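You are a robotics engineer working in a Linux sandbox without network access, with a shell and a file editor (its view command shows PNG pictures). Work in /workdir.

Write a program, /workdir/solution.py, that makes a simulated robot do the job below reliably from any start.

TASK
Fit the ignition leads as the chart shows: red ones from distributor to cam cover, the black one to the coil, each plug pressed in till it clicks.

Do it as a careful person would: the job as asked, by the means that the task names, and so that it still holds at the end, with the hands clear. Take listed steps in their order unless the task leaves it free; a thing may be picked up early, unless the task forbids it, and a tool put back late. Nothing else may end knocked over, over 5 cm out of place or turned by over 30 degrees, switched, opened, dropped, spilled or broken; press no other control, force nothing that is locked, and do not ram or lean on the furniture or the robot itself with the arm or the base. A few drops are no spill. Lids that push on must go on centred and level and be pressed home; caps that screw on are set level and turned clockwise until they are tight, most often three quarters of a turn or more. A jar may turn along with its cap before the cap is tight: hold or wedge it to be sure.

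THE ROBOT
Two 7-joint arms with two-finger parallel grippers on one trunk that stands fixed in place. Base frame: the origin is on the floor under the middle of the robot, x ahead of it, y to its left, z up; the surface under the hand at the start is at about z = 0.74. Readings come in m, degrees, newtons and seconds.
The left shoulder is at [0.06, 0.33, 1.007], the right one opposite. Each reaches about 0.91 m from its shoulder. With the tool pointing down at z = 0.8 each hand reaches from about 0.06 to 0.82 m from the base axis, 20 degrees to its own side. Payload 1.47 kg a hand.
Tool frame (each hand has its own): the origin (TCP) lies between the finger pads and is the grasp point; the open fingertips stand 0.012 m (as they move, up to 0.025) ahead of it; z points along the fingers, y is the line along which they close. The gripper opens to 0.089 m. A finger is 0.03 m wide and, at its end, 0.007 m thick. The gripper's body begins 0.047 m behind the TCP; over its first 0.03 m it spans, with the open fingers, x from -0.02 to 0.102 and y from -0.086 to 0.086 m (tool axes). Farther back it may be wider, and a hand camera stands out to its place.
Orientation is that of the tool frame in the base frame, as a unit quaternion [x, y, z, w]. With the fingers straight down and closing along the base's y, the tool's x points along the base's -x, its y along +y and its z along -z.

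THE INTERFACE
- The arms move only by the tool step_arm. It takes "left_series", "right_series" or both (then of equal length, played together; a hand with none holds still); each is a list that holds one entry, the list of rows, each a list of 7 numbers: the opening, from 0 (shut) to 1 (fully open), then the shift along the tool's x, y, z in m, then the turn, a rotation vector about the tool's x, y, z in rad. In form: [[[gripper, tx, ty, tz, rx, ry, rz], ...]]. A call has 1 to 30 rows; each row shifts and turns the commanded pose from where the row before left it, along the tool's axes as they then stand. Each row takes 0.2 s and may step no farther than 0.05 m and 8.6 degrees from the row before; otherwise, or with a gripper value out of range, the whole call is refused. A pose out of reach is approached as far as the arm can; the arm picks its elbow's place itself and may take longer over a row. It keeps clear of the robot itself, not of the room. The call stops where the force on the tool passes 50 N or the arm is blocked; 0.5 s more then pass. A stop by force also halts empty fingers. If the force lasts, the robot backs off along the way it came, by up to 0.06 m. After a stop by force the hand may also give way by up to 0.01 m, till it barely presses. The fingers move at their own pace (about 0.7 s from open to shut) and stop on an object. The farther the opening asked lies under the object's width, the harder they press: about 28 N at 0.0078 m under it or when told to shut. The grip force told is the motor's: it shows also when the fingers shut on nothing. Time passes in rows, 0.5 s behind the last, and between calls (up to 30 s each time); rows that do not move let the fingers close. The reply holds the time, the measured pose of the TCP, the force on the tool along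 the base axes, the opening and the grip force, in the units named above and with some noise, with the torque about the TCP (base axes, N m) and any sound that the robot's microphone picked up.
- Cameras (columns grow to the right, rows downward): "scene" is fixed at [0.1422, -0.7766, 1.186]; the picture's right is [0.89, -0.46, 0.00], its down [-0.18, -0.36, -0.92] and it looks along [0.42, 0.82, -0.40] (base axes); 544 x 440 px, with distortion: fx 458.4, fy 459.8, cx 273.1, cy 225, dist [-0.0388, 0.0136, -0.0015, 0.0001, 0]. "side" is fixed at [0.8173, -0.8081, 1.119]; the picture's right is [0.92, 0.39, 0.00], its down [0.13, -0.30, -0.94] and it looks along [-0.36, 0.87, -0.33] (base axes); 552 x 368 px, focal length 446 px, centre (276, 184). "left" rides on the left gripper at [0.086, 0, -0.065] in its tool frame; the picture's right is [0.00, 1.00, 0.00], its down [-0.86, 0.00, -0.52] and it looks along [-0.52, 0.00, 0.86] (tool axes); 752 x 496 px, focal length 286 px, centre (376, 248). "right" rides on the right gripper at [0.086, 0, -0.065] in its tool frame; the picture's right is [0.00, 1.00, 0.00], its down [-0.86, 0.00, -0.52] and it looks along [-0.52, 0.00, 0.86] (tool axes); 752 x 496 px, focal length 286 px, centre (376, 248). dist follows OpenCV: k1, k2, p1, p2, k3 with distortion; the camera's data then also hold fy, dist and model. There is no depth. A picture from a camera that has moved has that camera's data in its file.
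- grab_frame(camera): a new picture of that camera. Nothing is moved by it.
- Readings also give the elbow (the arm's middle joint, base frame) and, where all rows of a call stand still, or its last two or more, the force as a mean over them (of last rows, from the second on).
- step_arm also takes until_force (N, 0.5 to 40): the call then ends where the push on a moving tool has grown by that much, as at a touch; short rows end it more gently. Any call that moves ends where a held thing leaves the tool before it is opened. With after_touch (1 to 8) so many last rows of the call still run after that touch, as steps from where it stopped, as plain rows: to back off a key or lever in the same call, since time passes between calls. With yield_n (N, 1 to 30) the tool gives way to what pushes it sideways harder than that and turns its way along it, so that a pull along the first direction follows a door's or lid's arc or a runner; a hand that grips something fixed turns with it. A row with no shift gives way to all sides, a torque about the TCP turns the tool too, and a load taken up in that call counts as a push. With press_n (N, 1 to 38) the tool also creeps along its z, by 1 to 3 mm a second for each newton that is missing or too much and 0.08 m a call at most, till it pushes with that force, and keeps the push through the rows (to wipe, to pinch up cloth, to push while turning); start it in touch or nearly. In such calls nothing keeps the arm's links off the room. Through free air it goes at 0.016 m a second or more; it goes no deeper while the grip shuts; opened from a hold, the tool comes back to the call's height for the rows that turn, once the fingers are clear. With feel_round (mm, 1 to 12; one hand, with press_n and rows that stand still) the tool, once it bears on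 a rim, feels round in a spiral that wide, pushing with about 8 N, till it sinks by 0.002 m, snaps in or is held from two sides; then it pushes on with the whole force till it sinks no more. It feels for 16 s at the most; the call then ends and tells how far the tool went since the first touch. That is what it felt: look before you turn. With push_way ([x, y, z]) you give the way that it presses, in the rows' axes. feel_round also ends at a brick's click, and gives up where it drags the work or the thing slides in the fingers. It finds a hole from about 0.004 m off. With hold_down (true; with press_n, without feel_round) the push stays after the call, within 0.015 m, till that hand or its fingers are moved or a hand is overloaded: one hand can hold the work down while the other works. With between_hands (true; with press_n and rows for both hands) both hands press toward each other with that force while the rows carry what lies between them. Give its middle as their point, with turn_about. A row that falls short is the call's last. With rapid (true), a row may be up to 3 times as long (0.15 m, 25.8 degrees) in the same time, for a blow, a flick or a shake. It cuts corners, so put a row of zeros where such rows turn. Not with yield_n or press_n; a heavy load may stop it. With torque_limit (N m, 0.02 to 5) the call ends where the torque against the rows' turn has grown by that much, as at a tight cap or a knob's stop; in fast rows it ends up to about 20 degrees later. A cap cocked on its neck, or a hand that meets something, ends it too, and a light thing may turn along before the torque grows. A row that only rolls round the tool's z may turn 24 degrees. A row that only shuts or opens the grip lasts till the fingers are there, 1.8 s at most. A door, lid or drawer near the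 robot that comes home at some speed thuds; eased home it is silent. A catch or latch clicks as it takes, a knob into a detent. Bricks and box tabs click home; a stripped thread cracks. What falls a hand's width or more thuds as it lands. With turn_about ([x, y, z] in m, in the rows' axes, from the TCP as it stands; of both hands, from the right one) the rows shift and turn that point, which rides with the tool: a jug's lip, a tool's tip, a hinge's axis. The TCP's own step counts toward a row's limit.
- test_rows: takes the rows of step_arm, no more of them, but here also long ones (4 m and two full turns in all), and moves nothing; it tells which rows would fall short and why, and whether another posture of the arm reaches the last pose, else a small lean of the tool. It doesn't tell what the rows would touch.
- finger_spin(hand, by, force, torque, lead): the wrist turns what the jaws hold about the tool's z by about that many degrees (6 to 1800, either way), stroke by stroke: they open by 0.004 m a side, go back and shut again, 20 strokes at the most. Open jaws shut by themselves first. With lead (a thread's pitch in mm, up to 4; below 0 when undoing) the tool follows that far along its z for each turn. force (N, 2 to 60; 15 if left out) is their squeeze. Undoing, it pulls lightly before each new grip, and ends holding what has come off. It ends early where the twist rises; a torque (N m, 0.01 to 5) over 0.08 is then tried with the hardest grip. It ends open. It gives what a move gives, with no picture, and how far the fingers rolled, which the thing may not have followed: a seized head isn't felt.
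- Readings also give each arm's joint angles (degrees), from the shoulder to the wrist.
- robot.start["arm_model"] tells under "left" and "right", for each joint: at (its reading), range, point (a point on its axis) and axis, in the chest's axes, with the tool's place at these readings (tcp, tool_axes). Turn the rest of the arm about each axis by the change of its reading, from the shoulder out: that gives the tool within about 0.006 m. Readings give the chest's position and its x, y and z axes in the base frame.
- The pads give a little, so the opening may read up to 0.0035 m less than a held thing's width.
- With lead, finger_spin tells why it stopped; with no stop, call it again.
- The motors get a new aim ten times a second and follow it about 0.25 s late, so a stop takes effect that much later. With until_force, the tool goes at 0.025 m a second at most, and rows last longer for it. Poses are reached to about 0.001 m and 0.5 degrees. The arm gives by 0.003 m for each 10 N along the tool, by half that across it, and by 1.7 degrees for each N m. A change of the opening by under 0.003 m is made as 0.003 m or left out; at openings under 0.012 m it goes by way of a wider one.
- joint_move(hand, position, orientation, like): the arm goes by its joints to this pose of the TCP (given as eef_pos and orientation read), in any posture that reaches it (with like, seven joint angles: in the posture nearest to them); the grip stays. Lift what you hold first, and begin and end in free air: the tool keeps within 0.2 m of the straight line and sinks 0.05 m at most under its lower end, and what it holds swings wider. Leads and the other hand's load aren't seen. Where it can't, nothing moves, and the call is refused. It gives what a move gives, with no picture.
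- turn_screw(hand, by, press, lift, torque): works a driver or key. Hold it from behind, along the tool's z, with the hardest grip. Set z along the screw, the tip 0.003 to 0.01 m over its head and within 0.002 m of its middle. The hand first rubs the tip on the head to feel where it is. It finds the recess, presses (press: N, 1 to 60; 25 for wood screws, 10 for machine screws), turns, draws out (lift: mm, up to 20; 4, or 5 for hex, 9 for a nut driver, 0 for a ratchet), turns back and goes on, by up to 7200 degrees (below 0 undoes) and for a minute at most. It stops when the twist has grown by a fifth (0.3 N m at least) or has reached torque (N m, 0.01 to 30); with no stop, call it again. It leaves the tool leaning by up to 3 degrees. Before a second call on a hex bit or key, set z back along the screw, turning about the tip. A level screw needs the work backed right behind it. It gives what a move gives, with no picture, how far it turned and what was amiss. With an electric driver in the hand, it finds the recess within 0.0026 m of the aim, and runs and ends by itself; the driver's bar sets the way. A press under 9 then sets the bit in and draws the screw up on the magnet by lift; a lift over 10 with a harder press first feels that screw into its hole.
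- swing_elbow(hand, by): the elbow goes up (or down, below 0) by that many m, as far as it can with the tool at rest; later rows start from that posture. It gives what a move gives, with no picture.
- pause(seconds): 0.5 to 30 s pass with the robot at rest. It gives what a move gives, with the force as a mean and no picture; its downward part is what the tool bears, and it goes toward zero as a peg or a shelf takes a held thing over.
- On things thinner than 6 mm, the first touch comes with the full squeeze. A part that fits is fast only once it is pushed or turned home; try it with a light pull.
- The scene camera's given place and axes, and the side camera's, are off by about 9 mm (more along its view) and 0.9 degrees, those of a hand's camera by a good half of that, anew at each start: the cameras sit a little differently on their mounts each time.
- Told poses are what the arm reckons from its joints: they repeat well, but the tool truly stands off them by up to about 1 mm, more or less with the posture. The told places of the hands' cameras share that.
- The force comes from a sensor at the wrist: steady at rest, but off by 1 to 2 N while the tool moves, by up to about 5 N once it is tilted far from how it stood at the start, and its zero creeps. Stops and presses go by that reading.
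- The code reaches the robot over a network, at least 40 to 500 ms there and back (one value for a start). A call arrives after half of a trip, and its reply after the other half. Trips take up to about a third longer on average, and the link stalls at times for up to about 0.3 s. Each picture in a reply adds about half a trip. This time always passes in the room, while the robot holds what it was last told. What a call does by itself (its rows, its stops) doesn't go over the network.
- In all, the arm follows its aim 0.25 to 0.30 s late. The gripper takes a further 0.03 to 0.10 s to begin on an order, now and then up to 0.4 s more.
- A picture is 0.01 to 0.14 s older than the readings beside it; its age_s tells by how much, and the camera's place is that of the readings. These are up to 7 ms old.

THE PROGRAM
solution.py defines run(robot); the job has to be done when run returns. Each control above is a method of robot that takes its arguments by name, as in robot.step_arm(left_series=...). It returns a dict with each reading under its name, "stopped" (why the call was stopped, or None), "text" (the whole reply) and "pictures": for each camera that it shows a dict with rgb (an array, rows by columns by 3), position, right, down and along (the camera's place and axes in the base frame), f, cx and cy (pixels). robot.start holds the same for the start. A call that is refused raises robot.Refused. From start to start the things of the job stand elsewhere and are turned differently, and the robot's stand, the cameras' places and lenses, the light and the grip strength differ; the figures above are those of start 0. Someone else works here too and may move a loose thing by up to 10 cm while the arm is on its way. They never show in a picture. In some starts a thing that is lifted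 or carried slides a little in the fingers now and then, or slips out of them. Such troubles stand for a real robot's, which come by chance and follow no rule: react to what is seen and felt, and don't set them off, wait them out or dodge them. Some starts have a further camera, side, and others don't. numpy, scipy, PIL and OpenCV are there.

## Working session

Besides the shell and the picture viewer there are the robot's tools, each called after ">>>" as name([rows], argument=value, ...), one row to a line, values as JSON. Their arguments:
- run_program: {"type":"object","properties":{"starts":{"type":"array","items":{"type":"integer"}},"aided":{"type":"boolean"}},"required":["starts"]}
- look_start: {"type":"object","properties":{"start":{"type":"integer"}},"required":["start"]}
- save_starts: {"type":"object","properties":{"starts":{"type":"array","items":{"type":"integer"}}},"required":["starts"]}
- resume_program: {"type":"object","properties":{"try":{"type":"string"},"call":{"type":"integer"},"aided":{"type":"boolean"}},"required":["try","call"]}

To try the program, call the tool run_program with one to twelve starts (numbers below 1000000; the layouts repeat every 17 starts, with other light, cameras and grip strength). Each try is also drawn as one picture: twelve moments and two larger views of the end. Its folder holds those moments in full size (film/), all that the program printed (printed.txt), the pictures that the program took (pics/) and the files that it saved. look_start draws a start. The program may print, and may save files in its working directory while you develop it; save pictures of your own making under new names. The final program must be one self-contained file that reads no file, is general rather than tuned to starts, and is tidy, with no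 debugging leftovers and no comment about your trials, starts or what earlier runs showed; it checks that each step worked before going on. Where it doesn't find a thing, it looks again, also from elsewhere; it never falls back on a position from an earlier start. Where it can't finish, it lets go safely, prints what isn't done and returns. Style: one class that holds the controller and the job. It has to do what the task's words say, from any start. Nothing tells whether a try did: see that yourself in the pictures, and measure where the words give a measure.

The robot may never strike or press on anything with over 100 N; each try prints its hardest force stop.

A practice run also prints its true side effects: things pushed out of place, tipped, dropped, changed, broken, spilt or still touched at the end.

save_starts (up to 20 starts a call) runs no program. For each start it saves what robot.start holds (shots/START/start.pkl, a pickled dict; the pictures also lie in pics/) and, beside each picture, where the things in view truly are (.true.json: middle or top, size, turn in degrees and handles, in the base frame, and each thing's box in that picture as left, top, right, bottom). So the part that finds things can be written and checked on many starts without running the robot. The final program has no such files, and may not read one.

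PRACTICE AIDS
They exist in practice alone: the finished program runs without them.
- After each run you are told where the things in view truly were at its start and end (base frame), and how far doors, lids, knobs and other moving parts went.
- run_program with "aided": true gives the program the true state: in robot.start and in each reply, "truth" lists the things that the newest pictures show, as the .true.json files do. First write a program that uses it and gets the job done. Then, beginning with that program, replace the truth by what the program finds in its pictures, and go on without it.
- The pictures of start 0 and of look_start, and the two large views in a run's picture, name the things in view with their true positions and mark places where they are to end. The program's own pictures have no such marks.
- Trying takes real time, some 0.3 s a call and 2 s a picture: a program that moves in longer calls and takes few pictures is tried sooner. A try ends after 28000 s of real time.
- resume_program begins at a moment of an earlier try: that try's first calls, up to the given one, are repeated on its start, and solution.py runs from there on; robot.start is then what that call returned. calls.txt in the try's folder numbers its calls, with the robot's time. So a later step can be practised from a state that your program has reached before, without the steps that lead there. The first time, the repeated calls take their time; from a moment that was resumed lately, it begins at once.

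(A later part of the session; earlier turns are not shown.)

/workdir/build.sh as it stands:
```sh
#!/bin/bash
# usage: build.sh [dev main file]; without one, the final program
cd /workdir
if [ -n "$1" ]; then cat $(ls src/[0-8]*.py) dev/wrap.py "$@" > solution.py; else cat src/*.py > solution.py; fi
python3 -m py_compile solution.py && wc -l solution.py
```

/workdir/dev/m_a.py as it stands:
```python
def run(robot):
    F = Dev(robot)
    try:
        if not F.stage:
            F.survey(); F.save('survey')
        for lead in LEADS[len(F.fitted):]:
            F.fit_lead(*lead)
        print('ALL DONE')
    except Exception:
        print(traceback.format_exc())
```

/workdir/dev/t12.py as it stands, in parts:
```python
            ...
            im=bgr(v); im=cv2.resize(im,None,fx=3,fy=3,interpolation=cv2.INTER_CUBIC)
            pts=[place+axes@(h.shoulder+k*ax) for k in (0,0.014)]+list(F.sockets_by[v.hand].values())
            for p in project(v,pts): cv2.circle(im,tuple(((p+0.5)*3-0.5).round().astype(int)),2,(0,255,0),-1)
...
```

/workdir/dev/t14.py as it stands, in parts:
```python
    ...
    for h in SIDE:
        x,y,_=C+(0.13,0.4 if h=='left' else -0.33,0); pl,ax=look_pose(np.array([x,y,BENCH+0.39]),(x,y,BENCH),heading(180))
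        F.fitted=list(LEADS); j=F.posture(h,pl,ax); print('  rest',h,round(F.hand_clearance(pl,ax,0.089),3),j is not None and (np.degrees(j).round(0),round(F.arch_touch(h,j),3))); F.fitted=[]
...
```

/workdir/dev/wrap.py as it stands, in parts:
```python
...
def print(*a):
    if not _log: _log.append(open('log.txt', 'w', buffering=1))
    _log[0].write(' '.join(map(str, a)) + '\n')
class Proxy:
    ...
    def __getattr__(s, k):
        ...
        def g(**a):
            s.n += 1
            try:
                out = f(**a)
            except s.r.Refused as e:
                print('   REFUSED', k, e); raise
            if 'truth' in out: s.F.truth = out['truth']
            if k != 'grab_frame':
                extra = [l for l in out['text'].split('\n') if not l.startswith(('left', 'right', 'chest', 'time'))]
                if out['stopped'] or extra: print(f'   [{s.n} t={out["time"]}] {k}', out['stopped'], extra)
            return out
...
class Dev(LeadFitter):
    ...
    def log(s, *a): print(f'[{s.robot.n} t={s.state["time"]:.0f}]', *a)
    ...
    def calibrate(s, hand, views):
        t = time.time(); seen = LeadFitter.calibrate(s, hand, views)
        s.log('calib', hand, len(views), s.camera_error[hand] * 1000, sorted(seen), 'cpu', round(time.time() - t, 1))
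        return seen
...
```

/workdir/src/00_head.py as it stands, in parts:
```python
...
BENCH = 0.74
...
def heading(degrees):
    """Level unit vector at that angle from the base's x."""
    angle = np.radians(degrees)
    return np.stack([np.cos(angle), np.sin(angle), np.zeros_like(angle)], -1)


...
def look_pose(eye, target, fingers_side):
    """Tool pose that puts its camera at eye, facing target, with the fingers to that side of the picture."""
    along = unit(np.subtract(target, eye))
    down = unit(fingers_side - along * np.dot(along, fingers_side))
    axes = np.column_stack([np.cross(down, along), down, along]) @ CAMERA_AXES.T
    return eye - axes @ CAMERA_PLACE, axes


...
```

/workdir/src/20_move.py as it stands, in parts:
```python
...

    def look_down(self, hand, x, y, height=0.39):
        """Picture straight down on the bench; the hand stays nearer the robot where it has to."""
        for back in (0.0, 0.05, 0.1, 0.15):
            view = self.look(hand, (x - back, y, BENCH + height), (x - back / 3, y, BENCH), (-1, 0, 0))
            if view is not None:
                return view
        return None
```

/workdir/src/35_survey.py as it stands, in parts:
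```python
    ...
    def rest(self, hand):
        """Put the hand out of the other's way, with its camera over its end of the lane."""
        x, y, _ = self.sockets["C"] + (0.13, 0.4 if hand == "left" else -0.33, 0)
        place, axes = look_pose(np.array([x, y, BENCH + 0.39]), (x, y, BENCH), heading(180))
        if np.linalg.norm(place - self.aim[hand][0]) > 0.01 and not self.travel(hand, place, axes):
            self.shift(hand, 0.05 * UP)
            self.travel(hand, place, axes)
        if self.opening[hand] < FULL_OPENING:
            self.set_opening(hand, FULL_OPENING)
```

```bash
cd /workdir && python3 - <<'E'
p='src/35_survey.py'; s=open(p).read()
s=s.replace('''        x, y, _ = self.sockets["C"] + (0.13, 0.4 if hand == "left" else -0.33, 0)
        place, axes = look_pose(np.array([x, y, BENCH + 0.39]), (x, y, BENCH), heading(180))
''','''        spot = np.r_[self.sockets["C"][:2] + (0.11, 0.39 if hand == "left" else -0.3), BENCH]
        place, axes = look_pose(spot + (0.11, 0, 0.36), spot, heading(180))
''')
open(p,'w').write(s)
p='dev/t14.py'; s=open(p).read()
s=s.replace("x,y,_=C+(0.13,0.4 if h=='left' else -0.33,0); pl,ax=look_pose(np.array([x,y,BENCH+0.39]),(x,y,BENCH),heading(180))","x,y,_=C+(0.11,0.39 if h=='left' else -0.3,0); pl,ax=look_pose(np.array([x+0.11,y,BENCH+0.36]),(x,y,BENCH),heading(180))")
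open(p,'w').write(s)
p='src/20_move.py'; s=open(p).read()
s=s.replace("def look_down(self, hand, x, y, height=0.39):","def look_down(self, hand, x, y, height):")
open(p,'w').write(s)
p='dev/wrap.py'; s=open(p).read()
s=s.replace("s.log('calib', hand, len(views), s.camera_error[hand] * 1000, sorted(seen)","s.log('calib', hand, len(views), s.camera_error[hand] * 1000, len(seen)")
s=s.replace("""                if out['stopped'] or extra: print(""","""                if 'as much as was asked' in str(out['stopped']): pass
                elif out['stopped'] or extra: print(""")
open(p,'w').write(s)
E
python3 dev/t14.py | grep rest; ./build.sh dev/m_a.py
```

```text
  rest left 0.054 (array([  5.,  -3.,  -0., 117.,  -2.,  53.,   6.]), 0.0)
  rest right 0.156 (array([ -9.,  -3.,   0., 116.,   3.,  53., -10.]), 0.0)
  rest left 0.053 (array([  5.,   6.,  -0., 106.,  -1.,  54.,   6.]), 0.0)
  rest right 0.155 (array([ -8.,   7.,   0., 105.,   2.,  54.,  -9.]), 0.0)
  rest left 0.054 (array([ -9., -22.,   0., 135.,   3.,  53., -10.]), 0.0)
  rest right 0.156 (array([  4., -23.,  -0., 136.,  -1.,  53.,   5.]), 0.0)
  rest left 0.056 (array([  7., -23.,  -0., 135.,  -2.,  53.,   8.]), 0.0)
  rest right 0.156 (array([-12., -22.,   0., 134.,   4.,  54., -13.]), 0.0)
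1242 solution.py
```

>>> run_program(starts=[5,10,0,14,3,13], aided=true)

```text
start 5: the program ran to its end; ended at 837 s after 692 calls; force stops 0; side effects: ht black a is still touched; ht black b is still touched; picture: runs/014_start5/film.png
truly, at the start (base frame, m): red ignition lead middle [0.563, 0.075, 0.744]; red plug middle [0.556, 0.378, 0.748], turned -2.0 degrees; red plug middle [0.57, -0.228, 0.748], turned -1.0 degrees; red ignition lead middle [0.657, -0.069, 0.748]; red plug middle [0.698, 0.229, 0.748], turned 171.0 degrees; red plug middle [0.61, -0.368, 0.748], turned 175.0 degrees; red ignition lead middle [0.671, -0.036, 0.744]; red plug middle [0.628, 0.263, 0.748], turned 0.0 degrees; red plug middle [0.727, -0.334, 0.748], turned 6.0 degrees; red ignition lead middle [0.686, 0.115, 0.747]; red plug middle [0.684, 0.414, 0.748], turned 11.0 degrees; red plug middle [0.656, -0.185, 0.748], turned -175.0 degrees; black ignition lead middle [0.739, -0.072, 0.744]; black plug middle [0.714, 0.099, 0.748], turned -146.0 degrees; black plug middle [0.765, -0.243, 0.748], turned -156.0 degrees
truly, at the end (base frame, m): red ignition lead middle [0.576, -0.704, 0.744]; red plug middle [0.618, -0.404, 0.748], turned 20.0 degrees; red ignition lead middle [0.526, -0.909, 0.744]; red plug middle [0.562, -0.609, 0.748], turned -176.0 degrees; red ignition lead middle [0.454, 0.102, 0.982]; red plug middle [0.448, -0.083, 0.851], turned 168.0 degrees; red plug middle [0.478, 0.29, 0.851], turned 17.0 degrees; red ignition lead middle [0.459, 0.041, 0.988]; red plug middle [0.478, 0.211, 0.851], turned -161.0 degrees; red plug middle [0.448, -0.127, 0.851], turned -25.0 degrees; black ignition lead middle [0.479,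 -0.18, 0.948]; black plug middle [0.47, -0.104, 0.851], turned -151.0 degrees; black plug middle [0.469, -0.249, 0.871], turned -48.0 degrees; ignition chart middle [0.857, 0.102, 0.904], turned -84.0 degrees

start 10: the program ran to its end; ended at 648 s after 560 calls; force stops 0; side effects: ht black a is still touched; ht black b is still touched; picture: runs/014_start10/film.png
truly, at the start (base frame, m): red ignition lead middle [0.398, 0.098, 0.744]; red plug middle [0.404, 0.401, 0.748], turned -5.0 degrees; red plug middle [0.392, -0.205, 0.748], turned -4.0 degrees; red ignition lead middle [0.469, 0.065, 0.744]; red plug middle [0.468, 0.368, 0.748], turned -6.0 degrees; red plug middle [0.469, -0.238, 0.748], turned -3.0 degrees; red ignition lead middle [0.547, 0.038, 0.744]; red plug middle [0.565, 0.34, 0.748], turned -178.0 degrees; red plug middle [0.527, -0.264, 0.748], turned -11.0 degrees; red ignition lead middle [0.611, 0.061, 0.744]; red plug middle [0.606, 0.363, 0.748], turned -1.0 degrees; red plug middle [0.608, -0.242, 0.748], turned -179.0 degrees; black ignition lead middle [0.579, -0.043, 0.744]; black plug middle [0.571, 0.13, 0.748], turned -172.0 degrees; black plug middle [0.571, -0.216, 0.748], turned -23.0 degrees
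truly, at the end (base frame, m): red ignition lead middle [0.322, -0.694, 0.744]; red plug middle [0.353, -0.393, 0.748], turned -8.0 degrees; red plug middle [0.392, -0.461, 0.748], turned 1.0 degrees; red ignition lead middle [0.307, 0.141, 0.988]; red plug middle [0.328, 0.31, 0.851], turned -164.0 degrees; red plug middle [0.298, -0.027, 0.851], turned -24.0 degrees; red ignition lead middle [0.308, 0.203, 0.981]; red plug middle [0.328, 0.39, 0.851], turned -164.0 degrees; red plug middle [0.298, 0.017, 0.851], turned -18.0 degrees; black ignition lead middle [0.328, -0.081, 0.949]; black plug middle [0.32, -0.005, 0.851], turned -151.0 degrees; black plug middle [0.317, -0.149, 0.873], turned -44.0 degrees; ignition chart middle [0.773, 0.076, 0.904], turned -100.0 degrees

start 0: the program ran to its end; ended at 665 s after 477 calls; force stops 0; side effects: ht black a is still touched; ht black b is still touched; picture: runs/014_start0/film.png
truly, at the start (base frame, m): red ignition lead middle [0.649, -0.08, 0.755]; red plug middle [0.743, 0.207, 0.749], turned 164.0 degrees; red plug middle [0.575, -0.374, 0.748], turned -12.0 degrees; red ignition lead middle [0.547, 0.122, 0.744]; red plug middle [0.521, 0.424, 0.748], turned -2.0 degrees; red plug middle [0.572, -0.18, 0.748], turned 2.0 degrees; red ignition lead middle [0.532, 0.038, 0.744]; red plug middle [0.5, 0.339, 0.748], turned -141.0 degrees; red plug middle [0.562, -0.263, 0.748], turned -2.0 degrees; red ignition lead middle [0.634, 0.027, 0.744]; red plug middle [0.641, 0.329, 0.748], turned 175.0 degrees; red plug middle [0.632, -0.277, 0.748], turned 0.0 degrees; black ignition lead middle [0.705, -0.1, 0.744]; black plug middle [0.688, 0.072, 0.748], turned -174.0 degrees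; black plug middle [0.724, -0.272, 0.748], turned 4.0 degrees
truly, at the end (base frame, m): red ignition lead middle [0.413, -0.818, 0.744]; red plug middle [0.552, -0.559, 0.748], turned -43.0 degrees; red plug middle [0.374, -1.111, 0.748], turned -176.0 degrees; red ignition lead middle [0.407, 0.043, 0.988]; red plug middle [0.428, 0.21, 0.851], turned -166.0 degrees; red plug middle [0.398, -0.127, 0.851], turned -13.0 degrees; red ignition lead middle [0.447, -0.75, 0.746]; red plug middle [0.462, -0.448, 0.748], turned -2.0 degrees; red ignition lead middle [0.407, 0.103, 0.981]; red plug middle [0.428, 0.29, 0.851], turned -165.0 degrees; red plug middle [0.398, -0.083, 0.851], turned -18.0 degrees; black ignition lead middle [0.429, -0.182, 0.947]; black plug middle [0.42, -0.105, 0.851], turned -147.0 degrees; black plug middle [0.419, -0.25, 0.871], turned -45.0 degrees; ignition chart middle [0.873, -0.074, 0.904], turned -79.0 degrees

start 14: the program ran to its end; ended at 1316 s after 958 calls; force stops 0; side effects: ht black a is still touched; ht black b is still touched; picture: runs/014_start14/film.png
truly, at the start (base frame, m): red ignition lead middle [0.457, -0.074, 0.744]; red plug middle [0.421, 0.227, 0.748], turned 5.0 degrees; red plug middle [0.493, -0.374, 0.748], turned -168.0 degrees; red ignition lead middle [0.399, 0.096, 0.744]; red plug middle [0.386, 0.399, 0.748], turned -172.0 degrees; red plug middle [0.403, -0.207, 0.748], turned -178.0 degrees; red ignition lead middle [0.597, -0.066, 0.744]; red plug middle [0.56, 0.232, 0.748], turned 14.0 degrees; red plug middle [0.589, -0.367, 0.748], turned 177.0 degrees; red ignition lead middle [0.558, 0.079, 0.75]; red plug middle [0.509, 0.374, 0.748], turned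 178.0 degrees; red plug middle [0.65, -0.209, 0.749], turned -31.0 degrees; black ignition lead middle [0.534, -0.119, 0.749]; black plug middle [0.645, 0.013, 0.749], turned -40.0 degrees; black plug middle [0.409, -0.239, 0.748], turned 132.0 degrees
truly, at the end (base frame, m): red ignition lead middle [0.311, 0.105, 0.982]; red plug middle [0.327, 0.29, 0.852], turned 7.0 degrees; red plug middle [0.298, -0.083, 0.852], turned 180.0 degrees; red ignition lead middle [0.311, 0.042, 0.988]; red plug middle [0.328, 0.21, 0.851], turned -165.0 degrees; red plug middle [0.298, -0.127, 0.851], turned -16.0 degrees; red ignition lead middle [0.351, -0.718, 0.746]; red plug middle [0.4, -0.419, 0.748], turned 175.0 degrees; red plug middle [0.278, -1.012, 0.748], turned -16.0 degrees; red ignition lead middle [0.349, -0.7, 0.744]; red plug middle [0.355, -0.398, 0.748], turned -1.0 degrees; black ignition lead middle [0.332, -0.183, 0.944]; black plug middle [0.32, -0.105, 0.851], turned 106.0 degrees; black plug middle [0.32, -0.251, 0.872], turned 61.0 degrees; ignition chart middle [0.741, 0.055, 0.904], turned -96.0 degrees

start 3: the program ran to its end; ended at 952 s after 691 calls; force stops 0; side effects: ht black a is still touched; ht black b is still touched; picture: runs/014_start3/film.png
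truly, at the start (base frame, m): red ignition lead middle [0.517, -0.016, 0.747]; red plug middle [0.63, 0.254, 0.759], turned 38.0 degrees; red plug middle [0.517, -0.311, 0.748], turned -166.0 degrees; red ignition lead middle [0.641, -0.048, 0.748]; red plug middle [0.657, 0.254, 0.749], turned -14.0 degrees; red plug middle [0.602, -0.348, 0.748], turned 173.0 degrees; red ignition lead middle [0.529, 0.109, 0.744]; red plug middle [0.536, 0.411, 0.748], turned -7.0 degrees; red plug middle [0.501, -0.191, 0.748], turned -13.0 degrees; red ignition lead middle [0.636, -0.012, 0.744]; red plug middle [0.631, 0.29, 0.748], turned 176.0 degrees; red plug middle [0.67, -0.313, 0.748], turned 7.0 degrees; black ignition lead middle [0.684, -0.013, 0.744]; black plug middle [0.679, 0.16, 0.748], turned -19.0 degrees; black plug middle [0.708, -0.184, 0.748], turned -158.0 degrees
truly, at the end (base frame, m): red ignition lead middle [0.422, -0.702, 0.744]; red plug middle [0.425, -0.401, 0.748], turned -173.0 degrees; red plug middle [0.356, -0.994, 0.748], turned -20.0 degrees; red ignition lead middle [0.413, 0.103, 0.982]; red plug middle [0.427, 0.29, 0.851], turned 11.0 degrees; red plug middle [0.398, -0.083, 0.852], turned 169.0 degrees; red ignition lead middle [0.409, 0.041, 0.988]; red plug middle [0.428, 0.21, 0.851], turned -162.0 degrees; red plug middle [0.398, -0.127, 0.851], turned -22.0 degrees; red ignition lead middle [0.444, -1.178, 0.744]; red plug middle [0.413, -0.879, 0.748], turned 177.0 degrees; black ignition lead middle [0.429, -0.182, 0.947]; black plug middle [0.42, -0.105, 0.851], turned -150.0 degrees; black plug middle [0.42, -0.251, 0.871], turned -45.0 degrees; ignition chart middle [0.803, -0.039, 0.904], turned -85.0 degrees

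start 13: the program ran to its end; ended at 845 s after 562 calls; force stops 0; side effects: none; picture: runs/014_start13/film.png
truly, at the start (base frame, m): red ignition lead middle [0.481, -0.011, 0.745]; red plug middle [0.464, 0.291, 0.749], turned -89.0 degrees; red plug middle [0.522, -0.311, 0.749], turned -72.0 degrees; red ignition lead middle [0.501, 0.084, 0.744]; red plug middle [0.483, 0.387, 0.748], turned -178.0 degrees; red plug middle [0.518, -0.218, 0.748], turned 3.0 degrees; red ignition lead middle [0.472, 0.189, 0.748]; red plug middle [0.471, 0.489, 0.748], turned -178.0 degrees; red plug middle [0.425, -0.108, 0.748], turned -16.0 degrees; red ignition lead middle [0.625, 0.021, 0.744]; red plug middle [0.582, 0.321, 0.748], turned -172.0 degrees; red plug middle [0.678, -0.277, 0.748], turned 6.0 degrees; black ignition lead middle [0.634, 0.025, 0.748]; black plug middle [0.616, 0.196, 0.748], turned 8.0 degrees; black plug middle [0.633, -0.148, 0.749], turned -177.0 degrees; ignition chart middle [0.736, 0.194, 0.904], turned -90.0 degrees
truly, at the end (base frame, m): red ignition lead middle [0.346, -0.799, 0.745]; red plug middle [0.404, -0.503, 0.749], turned -128.0 degrees; red ignition lead middle [0.419, -0.762, 0.744]; red plug middle [0.445, -0.46, 0.748], turned -9.0 degrees; red ignition lead middle [0.387, -0.744, 0.744]; red plug middle [0.43, -0.445, 0.748], turned -11.0 degrees; red ignition lead middle [0.36, 0.152, 0.981]; red plug middle [0.378, 0.34, 0.851], turned -163.0 degrees; red plug middle [0.348, -0.033, 0.852], turned -20.0 degrees; black ignition lead middle [0.301, -0.896, 0.744]; black plug middle [0.33, -0.727, 0.748], turned -18.0 degrees; ignition chart middle [0.736, 0.194, 0.904], turned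 -90.0 degrees
```

```bash
cd /workdir && grep -vE "pic |stopped in row" runs/014_start10/log.txt | cut -c1-150 | sed -n '/CHECKPOINT bothC/,$p' | sed -n '1,60p' | grep -v "^\[.*press [0-9]\.[0-9].* 0$" ; sed -i "s/F.sockets_by\[v.hand\]/F.sockets/g; /sockets_by/d; /seen=F.sight/,+3d" dev/t12.py; python3 dev/t12.py 014 10; for s in 5 0 14 3 13; do echo "== $s"; grep -vE "pic |press|scan|options|take|let go|snap|calib" runs/014_start$s/log.txt | cut -c1-210 | grep -v "probe" | head -24; done
```

```text
[384 t=496] CHECKPOINT bothC calls 384
[387 t=501] seat C [1.4403 0.1916 0.    ]
[392 t=506] probe 0 0
   [403 t=515.0] step_arm None ['heard: snap']
[403 t=515]   press 11.7 [-0.4  0.  10. ] 1
[404 t=516]   press 12.6 [-0.3  0.3 10.9] 1
[405 t=517]   press 12.6 [-1.5  1.5 15.2] 1
[406 t=517]   press 12.6 [-1.9 -0.4 18.8] 1
[408 t=518] seat coil [0. 0. 0.]
[413 t=523] probe 0 0
[424 t=532] probe 2.6 0
[435 t=542] probe -2.6 0
[446 t=552] probe 0 2.2
[457 t=561] probe 0 -2.2
[477 t=578] probe 5 0
32 left gripped true-exp mm [0.5 0.6 0. ]
35 right gripped true-exp mm [-0.   0.8  0. ]
36 right over true-exp mm [-0.3  0.1 -0.1]
37 left over true-exp mm [ 0.1  0.2 -1. ]
47 left gripped true-exp mm [0.4 0.4 0.1]
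50 right gripped true-exp mm [0.3 0.3 0. ]
51 right over true-exp mm [ 0.1 -0.3  0.1]
52 left over true-exp mm [-0.1 -0.2 -1.6]
68 left gripped true-exp mm [ 0.1  1.1 -0. ]
71 right gripped true-exp mm [-0.3  0.9  4. ]
72 left over true-exp mm [-0.4 -0.5 -0.8]
73 right over true-exp mm [ 2.5 -2.5  1.4]
== 5
[24 t=44] CHECKPOINT survey calls 24
[162 t=248] CHECKPOINT bothS1 calls 162
[165 t=254] seat T1 [-0.3741  0.5315  0.    ]
[187 t=273] seat S1 [-0.0614 -0.3108  0.    ]
[235 t=320] CHECKPOINT S1 calls 235
[296 t=399] CHECKPOINT bothS2 calls 296
[299 t=405] seat T2 [0.1571 0.3922 0.    ]
[321 t=424] seat S2 [0.0096 0.0504 0.    ]
[369 t=473] CHECKPOINT S2 calls 369
[547 t=700] CHECKPOINT bothC calls 547
[550 t=705] seat C [ 2.106  -0.3054  0.    ]
[573 t=725] seat coil [0. 0. 0.]
Traceback (most recent call last):
  File "solution.py", line 1239, in run
    F.fit_lead(*lead)
    ~~~~~~~~~~^^^^^^^
  File "solution.py", line 1144, in fit_lead
    assert self.seat(hand, name)
           ~~~~~~~~~^^^^^^^^^^^^
AssertionError

== 0
[24 t=47] CHECKPOINT survey calls 24
[117 t=204] CHECKPOINT bothS1 calls 117
[120 t=211] seat T1 [-0.6747  0.1225  0.    ]
[140 t=232] seat S1 [-0.3966  0.1146  0.    ]
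[166 t=263] CHECKPOINT S1 calls 166
[223 t=350] CHECKPOINT bothS2 calls 223
[226 t=357] seat T2 [-0.6478  0.3402  0.    ]
[245 t=377] seat S2 [-0.4195 -0.2789  0.    ]
[271 t=409] CHECKPOINT S2 calls 271
[332 t=502] CHECKPOINT bothC calls 332
[335 t=508] seat C [ 0.6051 -1.9576  0.    ]
[357 t=531] seat coil [0. 0. 0.]
Traceback (most recent call last):
  File "solution.py", line 1239, in run
    F.fit_lead(*lead)
    ~~~~~~~~~~^^^^^^^
  File "solution.py", line 1144, in fit_lead
    assert self.seat(hand, name)
           ~~~~~~~~~^^^^^^^^^^^^
AssertionError

== 14
[24 t=45] CHECKPOINT survey calls 24
[385 t=600] CHECKPOINT bothS1 calls 385
[388 t=606] seat T1 [-0.3607  0.0853  0.    ]
[430 t=648] seat S1 [-0.1698 -0.1156  0.    ]
[477 t=701] CHECKPOINT S1 calls 477
[683 t=1005] CHECKPOINT bothS2 calls 683
[686 t=1011] seat T2 [-0.2896  0.0941  0.    ]
[708 t=1033] seat S2 [-0.2871 -0.1603  0.    ]
[733 t=1062] CHECKPOINT S2 calls 733
[799 t=1151] CHECKPOINT bothC calls 799
[802 t=1157] seat C [-0.8537  1.125   0.    ]
[824 t=1179] seat coil [0. 0. 0.]
Traceback (most recent call last):
  File "solution.py", line 1239, in run
    F.fit_lead(*lead)
    ~~~~~~~~~~^^^^^^^
  File "solution.py", line 1144, in fit_lead
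    assert self.seat(hand, name)
           ~~~~~~~~~^^^^^^^^^^^^
AssertionError

== 3
[24 t=45] CHECKPOINT survey calls 24
[222 t=372] CHECKPOINT bothS1 calls 222
[225 t=379] seat T1 [-0.9232  0.2169  0.    ]
[272 t=426] seat S1 [-0.4714  0.2215  0.    ]
[299 t=457] CHECKPOINT S1 calls 299
[373 t=572] CHECKPOINT bothS2 calls 373
[376 t=578] seat T2 [-0.8526  0.2031  0.    ]
[398 t=601] seat S2 [-0.5735 -0.071   0.    ]
[425 t=633] CHECKPOINT S2 calls 425
[518 t=771] CHECKPOINT bothC calls 518
[521 t=777] seat C [ 0.3641 -0.1833  0.    ]
[544 t=800] seat coil [0. 0. 0.]
Traceback (most recent call last):
  File "solution.py", line 1239, in run
    F.fit_lead(*lead)
    ~~~~~~~~~~^^^^^^^
  File "solution.py", line 1144, in fit_lead
    assert self.seat(hand, name)
           ~~~~~~~~~^^^^^^^^^^^^
AssertionError

== 13
[24 t=43] CHECKPOINT survey calls 24
[141 t=217] CHECKPOINT bothS1 calls 141
[144 t=224] seat T1 [-0.5685 -0.3433  0.    ]
[164 t=241] seat S1 [0.0086 0.1599 0.    ]
[191 t=269] CHECKPOINT S1 calls 191
Traceback (most recent call last):
  File "solution.py", line 1239, in run
    F.fit_lead(*lead)
    ~~~~~~~~~~^^^^^^^
  File "solution.py", line 1137, in fit_lead
    head = self.lay_out(colour)
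  File "solution.py", line 1109, in lay_out
    raise GiveUp(f"no {colour} lead could be laid out")
<run_path>.GiveUp: no red lead could be laid out
```

```bash
cd /workdir && f(){ grep -E "scan|options|take|let go|CHECK|travel|REFUSED|stopped" runs/014_start$1/log.txt | sed -E "s/array//g; s/np.float64//g; s/\(\(\[.*\)\) opening/OK/; s/[', ]+/ /g" | cut -c1-175; }; f 13 | sed -n '1,44p'; echo; f 14 | sed -n '1,44p'
```

```text
[24 t=43] CHECKPOINT survey calls 24
[26 t=43] scan [( r 0.582 0.331 96) ( r 0.523 -0.323 -84) ( r 0.68 -0.291 -78) ( r 0.485 0.398 66) ( r 0.463 0.303 90) ( r 0.521 -0.231 -84) ( b 0.616 0.205 96) ( b 0.632 -0.1
[26 t=43] options [( right [0.523 -0.323] 0.0) ( right [0.68 -0.291] 0.0) ( right [0.521 -0.231] 2.4) ( right [0.632 -0.159] 0.6) ( right [0.421 -0.12] 4.1)]
[35 t=56] take right black [ 0.6319 -0.1589 0.748 ] OK 0.016
[38 t=68] let go right [ 0.2969 -1.0625 0.7718] opening 0.016
[44 t=75] scan [( r 0.582 0.331 96) ( r 0.511 -0.325 -84) ( r 0.682 -0.293 -78) ( r 0.487 0.397 84) ( r 0.463 0.301 90) ( r 0.521 -0.233 -84) ( r 0.471 0.503 90) ( r 0.421 -0.
[44 t=75] options [( right [0.511 -0.325] 0.0) ( right [0.682 -0.293] 0.0) ( right [0.521 -0.233] 2.9) ( right [0.421 -0.12] 4.1)]
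[54 t=90] take right red [ 0.5106 -0.3249 0.748 ] (([ 0.5122 -0.3261 0.748 ]) ([ 0.1086 -0.9941 -0.0004]) (0.014) ([ 0.5102 -0.3051 0.7702]) 0.0) opening 0.0164
[57 t=99] let go right [ 0.337 -1.0595 0.7702] opening 0.0164
[63 t=105] scan [( r 0.582 0.331 96) ( r 0.682 -0.293 -78) ( r 0.487 0.399 90) ( r 0.519 -0.231 -90) ( r 0.461 0.459 102) ( r 0.414 -0.461 78) ( r 0.419 -0.162 -108) ( b 0.329
[63 t=105] options [( right [0.682 -0.293] 0.0) ( right [0.519 -0.231] 0.0) ( right [0.419 -0.162] 1.2)]
[71 t=118] take right red [ 0.4192 -0.1624 0.748 ] (([ 0.4196 -0.1629 0.748 ]) ([-0.3245 -0.9459 -0.0009]) (0.011) ([ 0.4282 -0.1474 0.7727]) 1.17) opening 0.016
[74 t=128] let go right [ 0.3797 -1.0394 0.7752] opening 0.016
[80 t=134] scan [( r 0.582 0.331 96) ( r 0.682 -0.293 -78) ( r 0.487 0.399 90) ( r 0.521 -0.231 -84) ( r 0.432 -0.435 78) ( r 0.406 -0.491 78) ( b 0.329 -0.724 72)]
[80 t=134] options [( right [0.682 -0.293] 0.0) ( right [0.521 -0.231] 0.0)]
[87 t=145] take right red [ 0.5206 -0.2309 0.748 ] (([ 0.5192 -0.2315 0.748 ]) ([ 0.0562 -0.9984 -0.0008]) (0.014) ([ 0.5178 -0.2116 0.7701]) 0.0) opening 0.0164
[90 t=155] let go right [ 0.4152 -1.0602 0.7714] opening 0.0164
[96 t=162] scan [( r 0.582 0.331 96) ( r 0.679 -0.291 -84) ( r 0.447 -0.455 84) ( r 0.432 -0.435 78) ( r 0.405 -0.492 72) ( b 0.329 -0.72 72)]
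[107 t=176] take left red [0.5819 0.3309 0.748 ] (([0.5816 0.331 0.748 ]) ([-0.1226 0.9925 -0.0006]) (0.013) ([0.5836 0.3109 0.7698]) 0.0) opening 0.0164
[109 t=179] let go left [0.5499 0.3638 0.7729] opening 0.0164
[115 t=186] scan [( r 0.549 0.385 90) ( r 0.67 -0.233 -78) ( r 0.447 -0.455 84) ( r 0.432 -0.435 78) ( r 0.405 -0.492 72) ( b 0.329 -0.72 72)]
[124 t=199] take left red [0.5493 0.385 0.748 ] (([0.5496 0.3853 0.748 ]) ([-0.029 0.9996 -0.0006]) (0.016) ([0.5503 0.3556 0.7669]) 0) opening 0.0164
[138 t=216] take right red [ 0.664 -0.2047 0.748 ] (([ 0.6631 -0.2044 0.748 ]) ([ 0.238 -0.9713 -0.0009]) (0.015) ([ 0.6556 -0.1757 0.7675]) 0) opening 0.0164
[141 t=217] CHECKPOINT bothS1 calls 141
[191 t=269] CHECKPOINT S1 calls 191
[193 t=269] scan [( r 0.447 -0.455 84) ( r 0.432 -0.435 78) ( r 0.405 -0.492 72) ( b 0.329 -0.724 72)]
[193 t=269] options [( right [0.447 -0.455] 2.6) ( right [0.432 -0.435] 1.6) ( right [0.405 -0.492] 3.2)]
[198 t=280] let go right [ 0.4326 -0.4562 0.7764] opening 0.0351
[200 t=282] take right red [ 0.432 -0.4353 0.748 ] None opening 0.0351
[204 t=287] scan [( r 0.448 -0.455 78) ( r 0.432 -0.435 78) ( r 0.406 -0.489 78) ( b 0.329 -0.722 72)]
[204 t=287] options [( right [0.448 -0.455] 2.7) ( right [0.432 -0.435] 1.6) ( right [0.406 -0.489] 3.3)]
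[209 t=298] let go right [ 0.4318 -0.4565 0.7765] opening 0.0343
[211 t=299] take right red [ 0.432 -0.4353 0.748 ] None opening 0.0343
[215 t=304] scan [( r 0.448 -0.455 78) ( r 0.435 -0.436 72) ( r 0.405 -0.492 72) ( b 0.329 -0.724 72)]
[215 t=304] options [( right [0.448 -0.455] 2.6) ( right [0.435 -0.436] 1.8) ( right [0.405 -0.492] 3.3)]
[222 t=317] let go right [ 0.4324 -0.4557 0.7762] opening 0.0343
[224 t=319] take right red [ 0.4353 -0.4356 0.748 ] None opening 0.0343
[228 t=324] scan [( r 0.448 -0.453 78) ( r 0.432 -0.435 78) ( r 0.405 -0.492 72) ( b 0.327 -0.726 72)]
[228 t=324] options [( right [0.448 -0.453] 2.8) ( right [0.432 -0.435] 1.7) ( right [0.405 -0.492] 3.5)]
[234 t=336] let go right [ 0.4316 -0.4556 0.777 ] opening 0.0351
[236 t=337] take right red [ 0.432 -0.4353 0.748 ] None opening 0.0351
[240 t=342] scan [( r 0.448 -0.453 78) ( r 0.432 -0.435 78) ( r 0.405 -0.492 72) ( b 0.329 -0.724 72)]
[240 t=342] options [( right [0.448 -0.453] 2.8) ( right [0.432 -0.435] 1.8) ( right [0.405 -0.492] 3.2)]
[248 t=356] let go right [ 0.4325 -0.4571 0.7779] opening 0.0347

[24 t=45] CHECKPOINT survey calls 24
[26 t=45] scan [( r 0.557 0.243 102) ( r 0.495 -0.387 -84) ( r 0.588 -0.379 -96) ( r 0.507 0.389 90) ( r 0.418 0.239 96) ( r 0.384 0.413 96) ( b 0.401 -0.244 -144) ( r 0.655 -
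[26 t=45] options [( right [0.495 -0.387] 0.0) ( right [0.588 -0.379] 0.0) ( right [0.401 -0.244] 1.2) ( right [0.655 -0.22] 0.7) ( right [0.405 -0.217] 0.5)]
[31 t=56] let go right [ 0.4159 -0.23 0.7722] opening 0.0348
[33 t=58] take right black [ 0.4009 -0.2436 0.748 ] None opening 0.0348
[37 t=64] scan [( r 0.557 0.243 102) ( r 0.495 -0.387 -84) ( r 0.588 -0.379 -96) ( r 0.507 0.387 90) ( r 0.418 0.239 96) ( r 0.384 0.413 96) ( b 0.401 -0.244 -144) ( r 0.655 -
[37 t=64] options [( right [0.495 -0.387] 0.0) ( right [0.588 -0.379] 0.0) ( right [0.401 -0.244] 1.2) ( right [0.655 -0.22] 0.7) ( right [0.405 -0.219] 0.5)]
[50 t=83] let go right [ 0.4164 -0.2301 0.7723] opening 0.0348
[52 t=85] take right black [ 0.4009 -0.2436 0.748 ] None opening 0.0348
[56 t=91] scan [( r 0.557 0.243 102) ( r 0.495 -0.387 -84) ( r 0.588 -0.379 -96) ( r 0.507 0.389 90) ( r 0.418 0.239 96) ( r 0.384 0.413 96) ( b 0.401 -0.244 -144) ( r 0.655 -
[56 t=91] options [( right [0.495 -0.387] 0.0) ( right [0.588 -0.379] 0.0) ( right [0.401 -0.244] 1.2) ( right [0.655 -0.22] 0.7) ( right [0.405 -0.217] 0.5)]
[61 t=101] let go right [ 0.4165 -0.2299 0.7722] opening 0.0348
[63 t=103] take right black [ 0.4009 -0.2436 0.748 ] None opening 0.0348
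[67 t=109] scan [( r 0.557 0.243 102) ( r 0.495 -0.387 -84) ( r 0.588 -0.379 -96) ( r 0.507 0.387 90) ( r 0.418 0.239 96) ( r 0.384 0.413 96) ( b 0.404 -0.245 -138) ( r 0.654 
[67 t=109] options [( right [0.495 -0.387] 0.0) ( right [0.588 -0.379] 0.0) ( right [0.404 -0.245] 1.0) ( right [0.654 -0.221] 0.7) ( right [0.403 -0.219] 0.6)]
[76 t=124] let go right [ 0.4168 -0.2295 0.7726] opening 0.0352
[78 t=126] take right black [ 0.4037 -0.2447 0.748 ] None opening 0.0352
[82 t=131] scan [( r 0.557 0.243 102) ( r 0.589 -0.381 -90) ( r 0.495 -0.387 -84) ( r 0.507 0.389 90) ( r 0.418 0.239 96) ( r 0.384 0.413 96) ( b 0.404 -0.245 -138) ( r 0.655 
[82 t=131] options [( right [0.589 -0.381] 0.0) ( right [0.495 -0.387] 0.0) ( right [0.404 -0.245] 1.1) ( right [0.655 -0.22] 0.7) ( right [0.405 -0.219] 0.5)]
[90 t=145] let go right [ 0.4162 -0.2299 0.7722] opening 0.0344
[92 t=147] take right black [ 0.4037 -0.2447 0.748 ] None opening 0.0344
[96 t=153] scan [( r 0.557 0.243 102) ( r 0.588 -0.379 -96) ( r 0.495 -0.387 -84) ( r 0.507 0.389 90) ( r 0.418 0.239 96) ( r 0.384 0.413 96) ( b 0.404 -0.245 -138) ( r 0.655 
[96 t=153] options [( right [0.588 -0.379] 0.0) ( right [0.495 -0.387] 0.0) ( right [0.404 -0.245] 1.2) ( right [0.655 -0.22] 0.7) ( right [0.405 -0.219] 0.5)]
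[105 t=168] let go right [ 0.4159 -0.2308 0.7715] opening 0.0348
[107 t=170] take right black [ 0.4037 -0.2447 0.748 ] None opening 0.0344
[111 t=175] scan [( r 0.557 0.243 102) ( r 0.588 -0.379 -96) ( r 0.495 -0.387 -84) ( r 0.507 0.387 90) ( r 0.418 0.239 96) ( r 0.384 0.413 96) ( b 0.401 -0.244 -144) ( r 0.655
[111 t=175] options [( right [0.588 -0.379] 0.0) ( right [0.495 -0.387] 0.0) ( right [0.401 -0.244] 1.2) ( right [0.655 -0.22] 0.7) ( right [0.405 -0.219] 0.5)]
[124 t=195] let go right [ 0.4172 -0.2308 0.772 ] opening 0.0352
[126 t=197] take right black [ 0.4009 -0.2436 0.748 ] None opening 0.0352
[130 t=202] scan [( r 0.557 0.243 102) ( r 0.495 -0.387 -84) ( r 0.588 -0.379 -96) ( r 0.507 0.389 90) ( r 0.418 0.239 96) ( r 0.384 0.413 96) ( b 0.401 -0.244 -144) ( r 0.655
[130 t=202] options [( right [0.495 -0.387] 0.0) ( right [0.588 -0.379] 0.0) ( right [0.401 -0.244] 1.2) ( right [0.655 -0.22] 0.7) ( right [0.405 -0.219] 0.7)]
[140 t=218] let go right [ 0.4162 -0.2299 0.772 ] opening 0.0348
[142 t=220] take right black [ 0.4009 -0.2436 0.748 ] None opening 0.0348
[146 t=226] scan [( r 0.557 0.243 102) ( r 0.496 -0.387 -78) ( r 0.588 -0.379 -96) ( r 0.507 0.387 90) ( r 0.418 0.239 96) ( r 0.384 0.413 96) ( b 0.404 -0.245 -138) ( r 0.655
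[146 t=226] options [( right [0.496 -0.387] 0.0) ( right [0.588 -0.379] 0.0) ( right [0.404 -0.245] 1.0) ( right [0.655 -0.22] 0.7) ( right [0.402 -0.219] 0.8)]
[156 t=241] let go right [ 0.4161 -0.2296 0.7721] opening 0.0348
[158 t=243] take right black [ 0.4037 -0.2447 0.748 ] None opening 0.0348
[162 t=249] scan [( r 0.557 0.243 102) ( r 0.495 -0.387 -84) ( r 0.588 -0.379 -96) ( r 0.507 0.387 90) ( r 0.418 0.239 96) ( r 0.384 0.413 96) ( b 0.404 -0.245 -138) ( r 0.655
[162 t=249] options [( right [0.495 -0.387] 0.0) ( right [0.588 -0.379] 0.0) ( right [0.404 -0.245] 1.0) ( right [0.655 -0.22] 0.7) ( right [0.403 -0.219] 0.5)]
[170 t=263] let go right [ 0.416 -0.2299 0.7723] opening 0.0352
[172 t=265] take right black [ 0.4037 -0.2447 0.748 ] None opening 0.0352
[176 t=270] scan [( r 0.557 0.243 102) ( r 0.588 -0.379 -96) ( r 0.495 -0.387 -84) ( r 0.507 0.387 90) ( r 0.418 0.239 96) ( r 0.384 0.413 96) ( b 0.404 -0.245 -138) ( r 0.655
[176 t=270] options [( right [0.588 -0.379] 0.0) ( right [0.495 -0.387] 0.0) ( right [0.404 -0.245] 1.0) ( right [0.655 -0.22] 0.7) ( right [0.403 -0.219] 0.5)]
[181 t=281] let go right [ 0.416 -0.2299 0.7716] opening 0.0348
```

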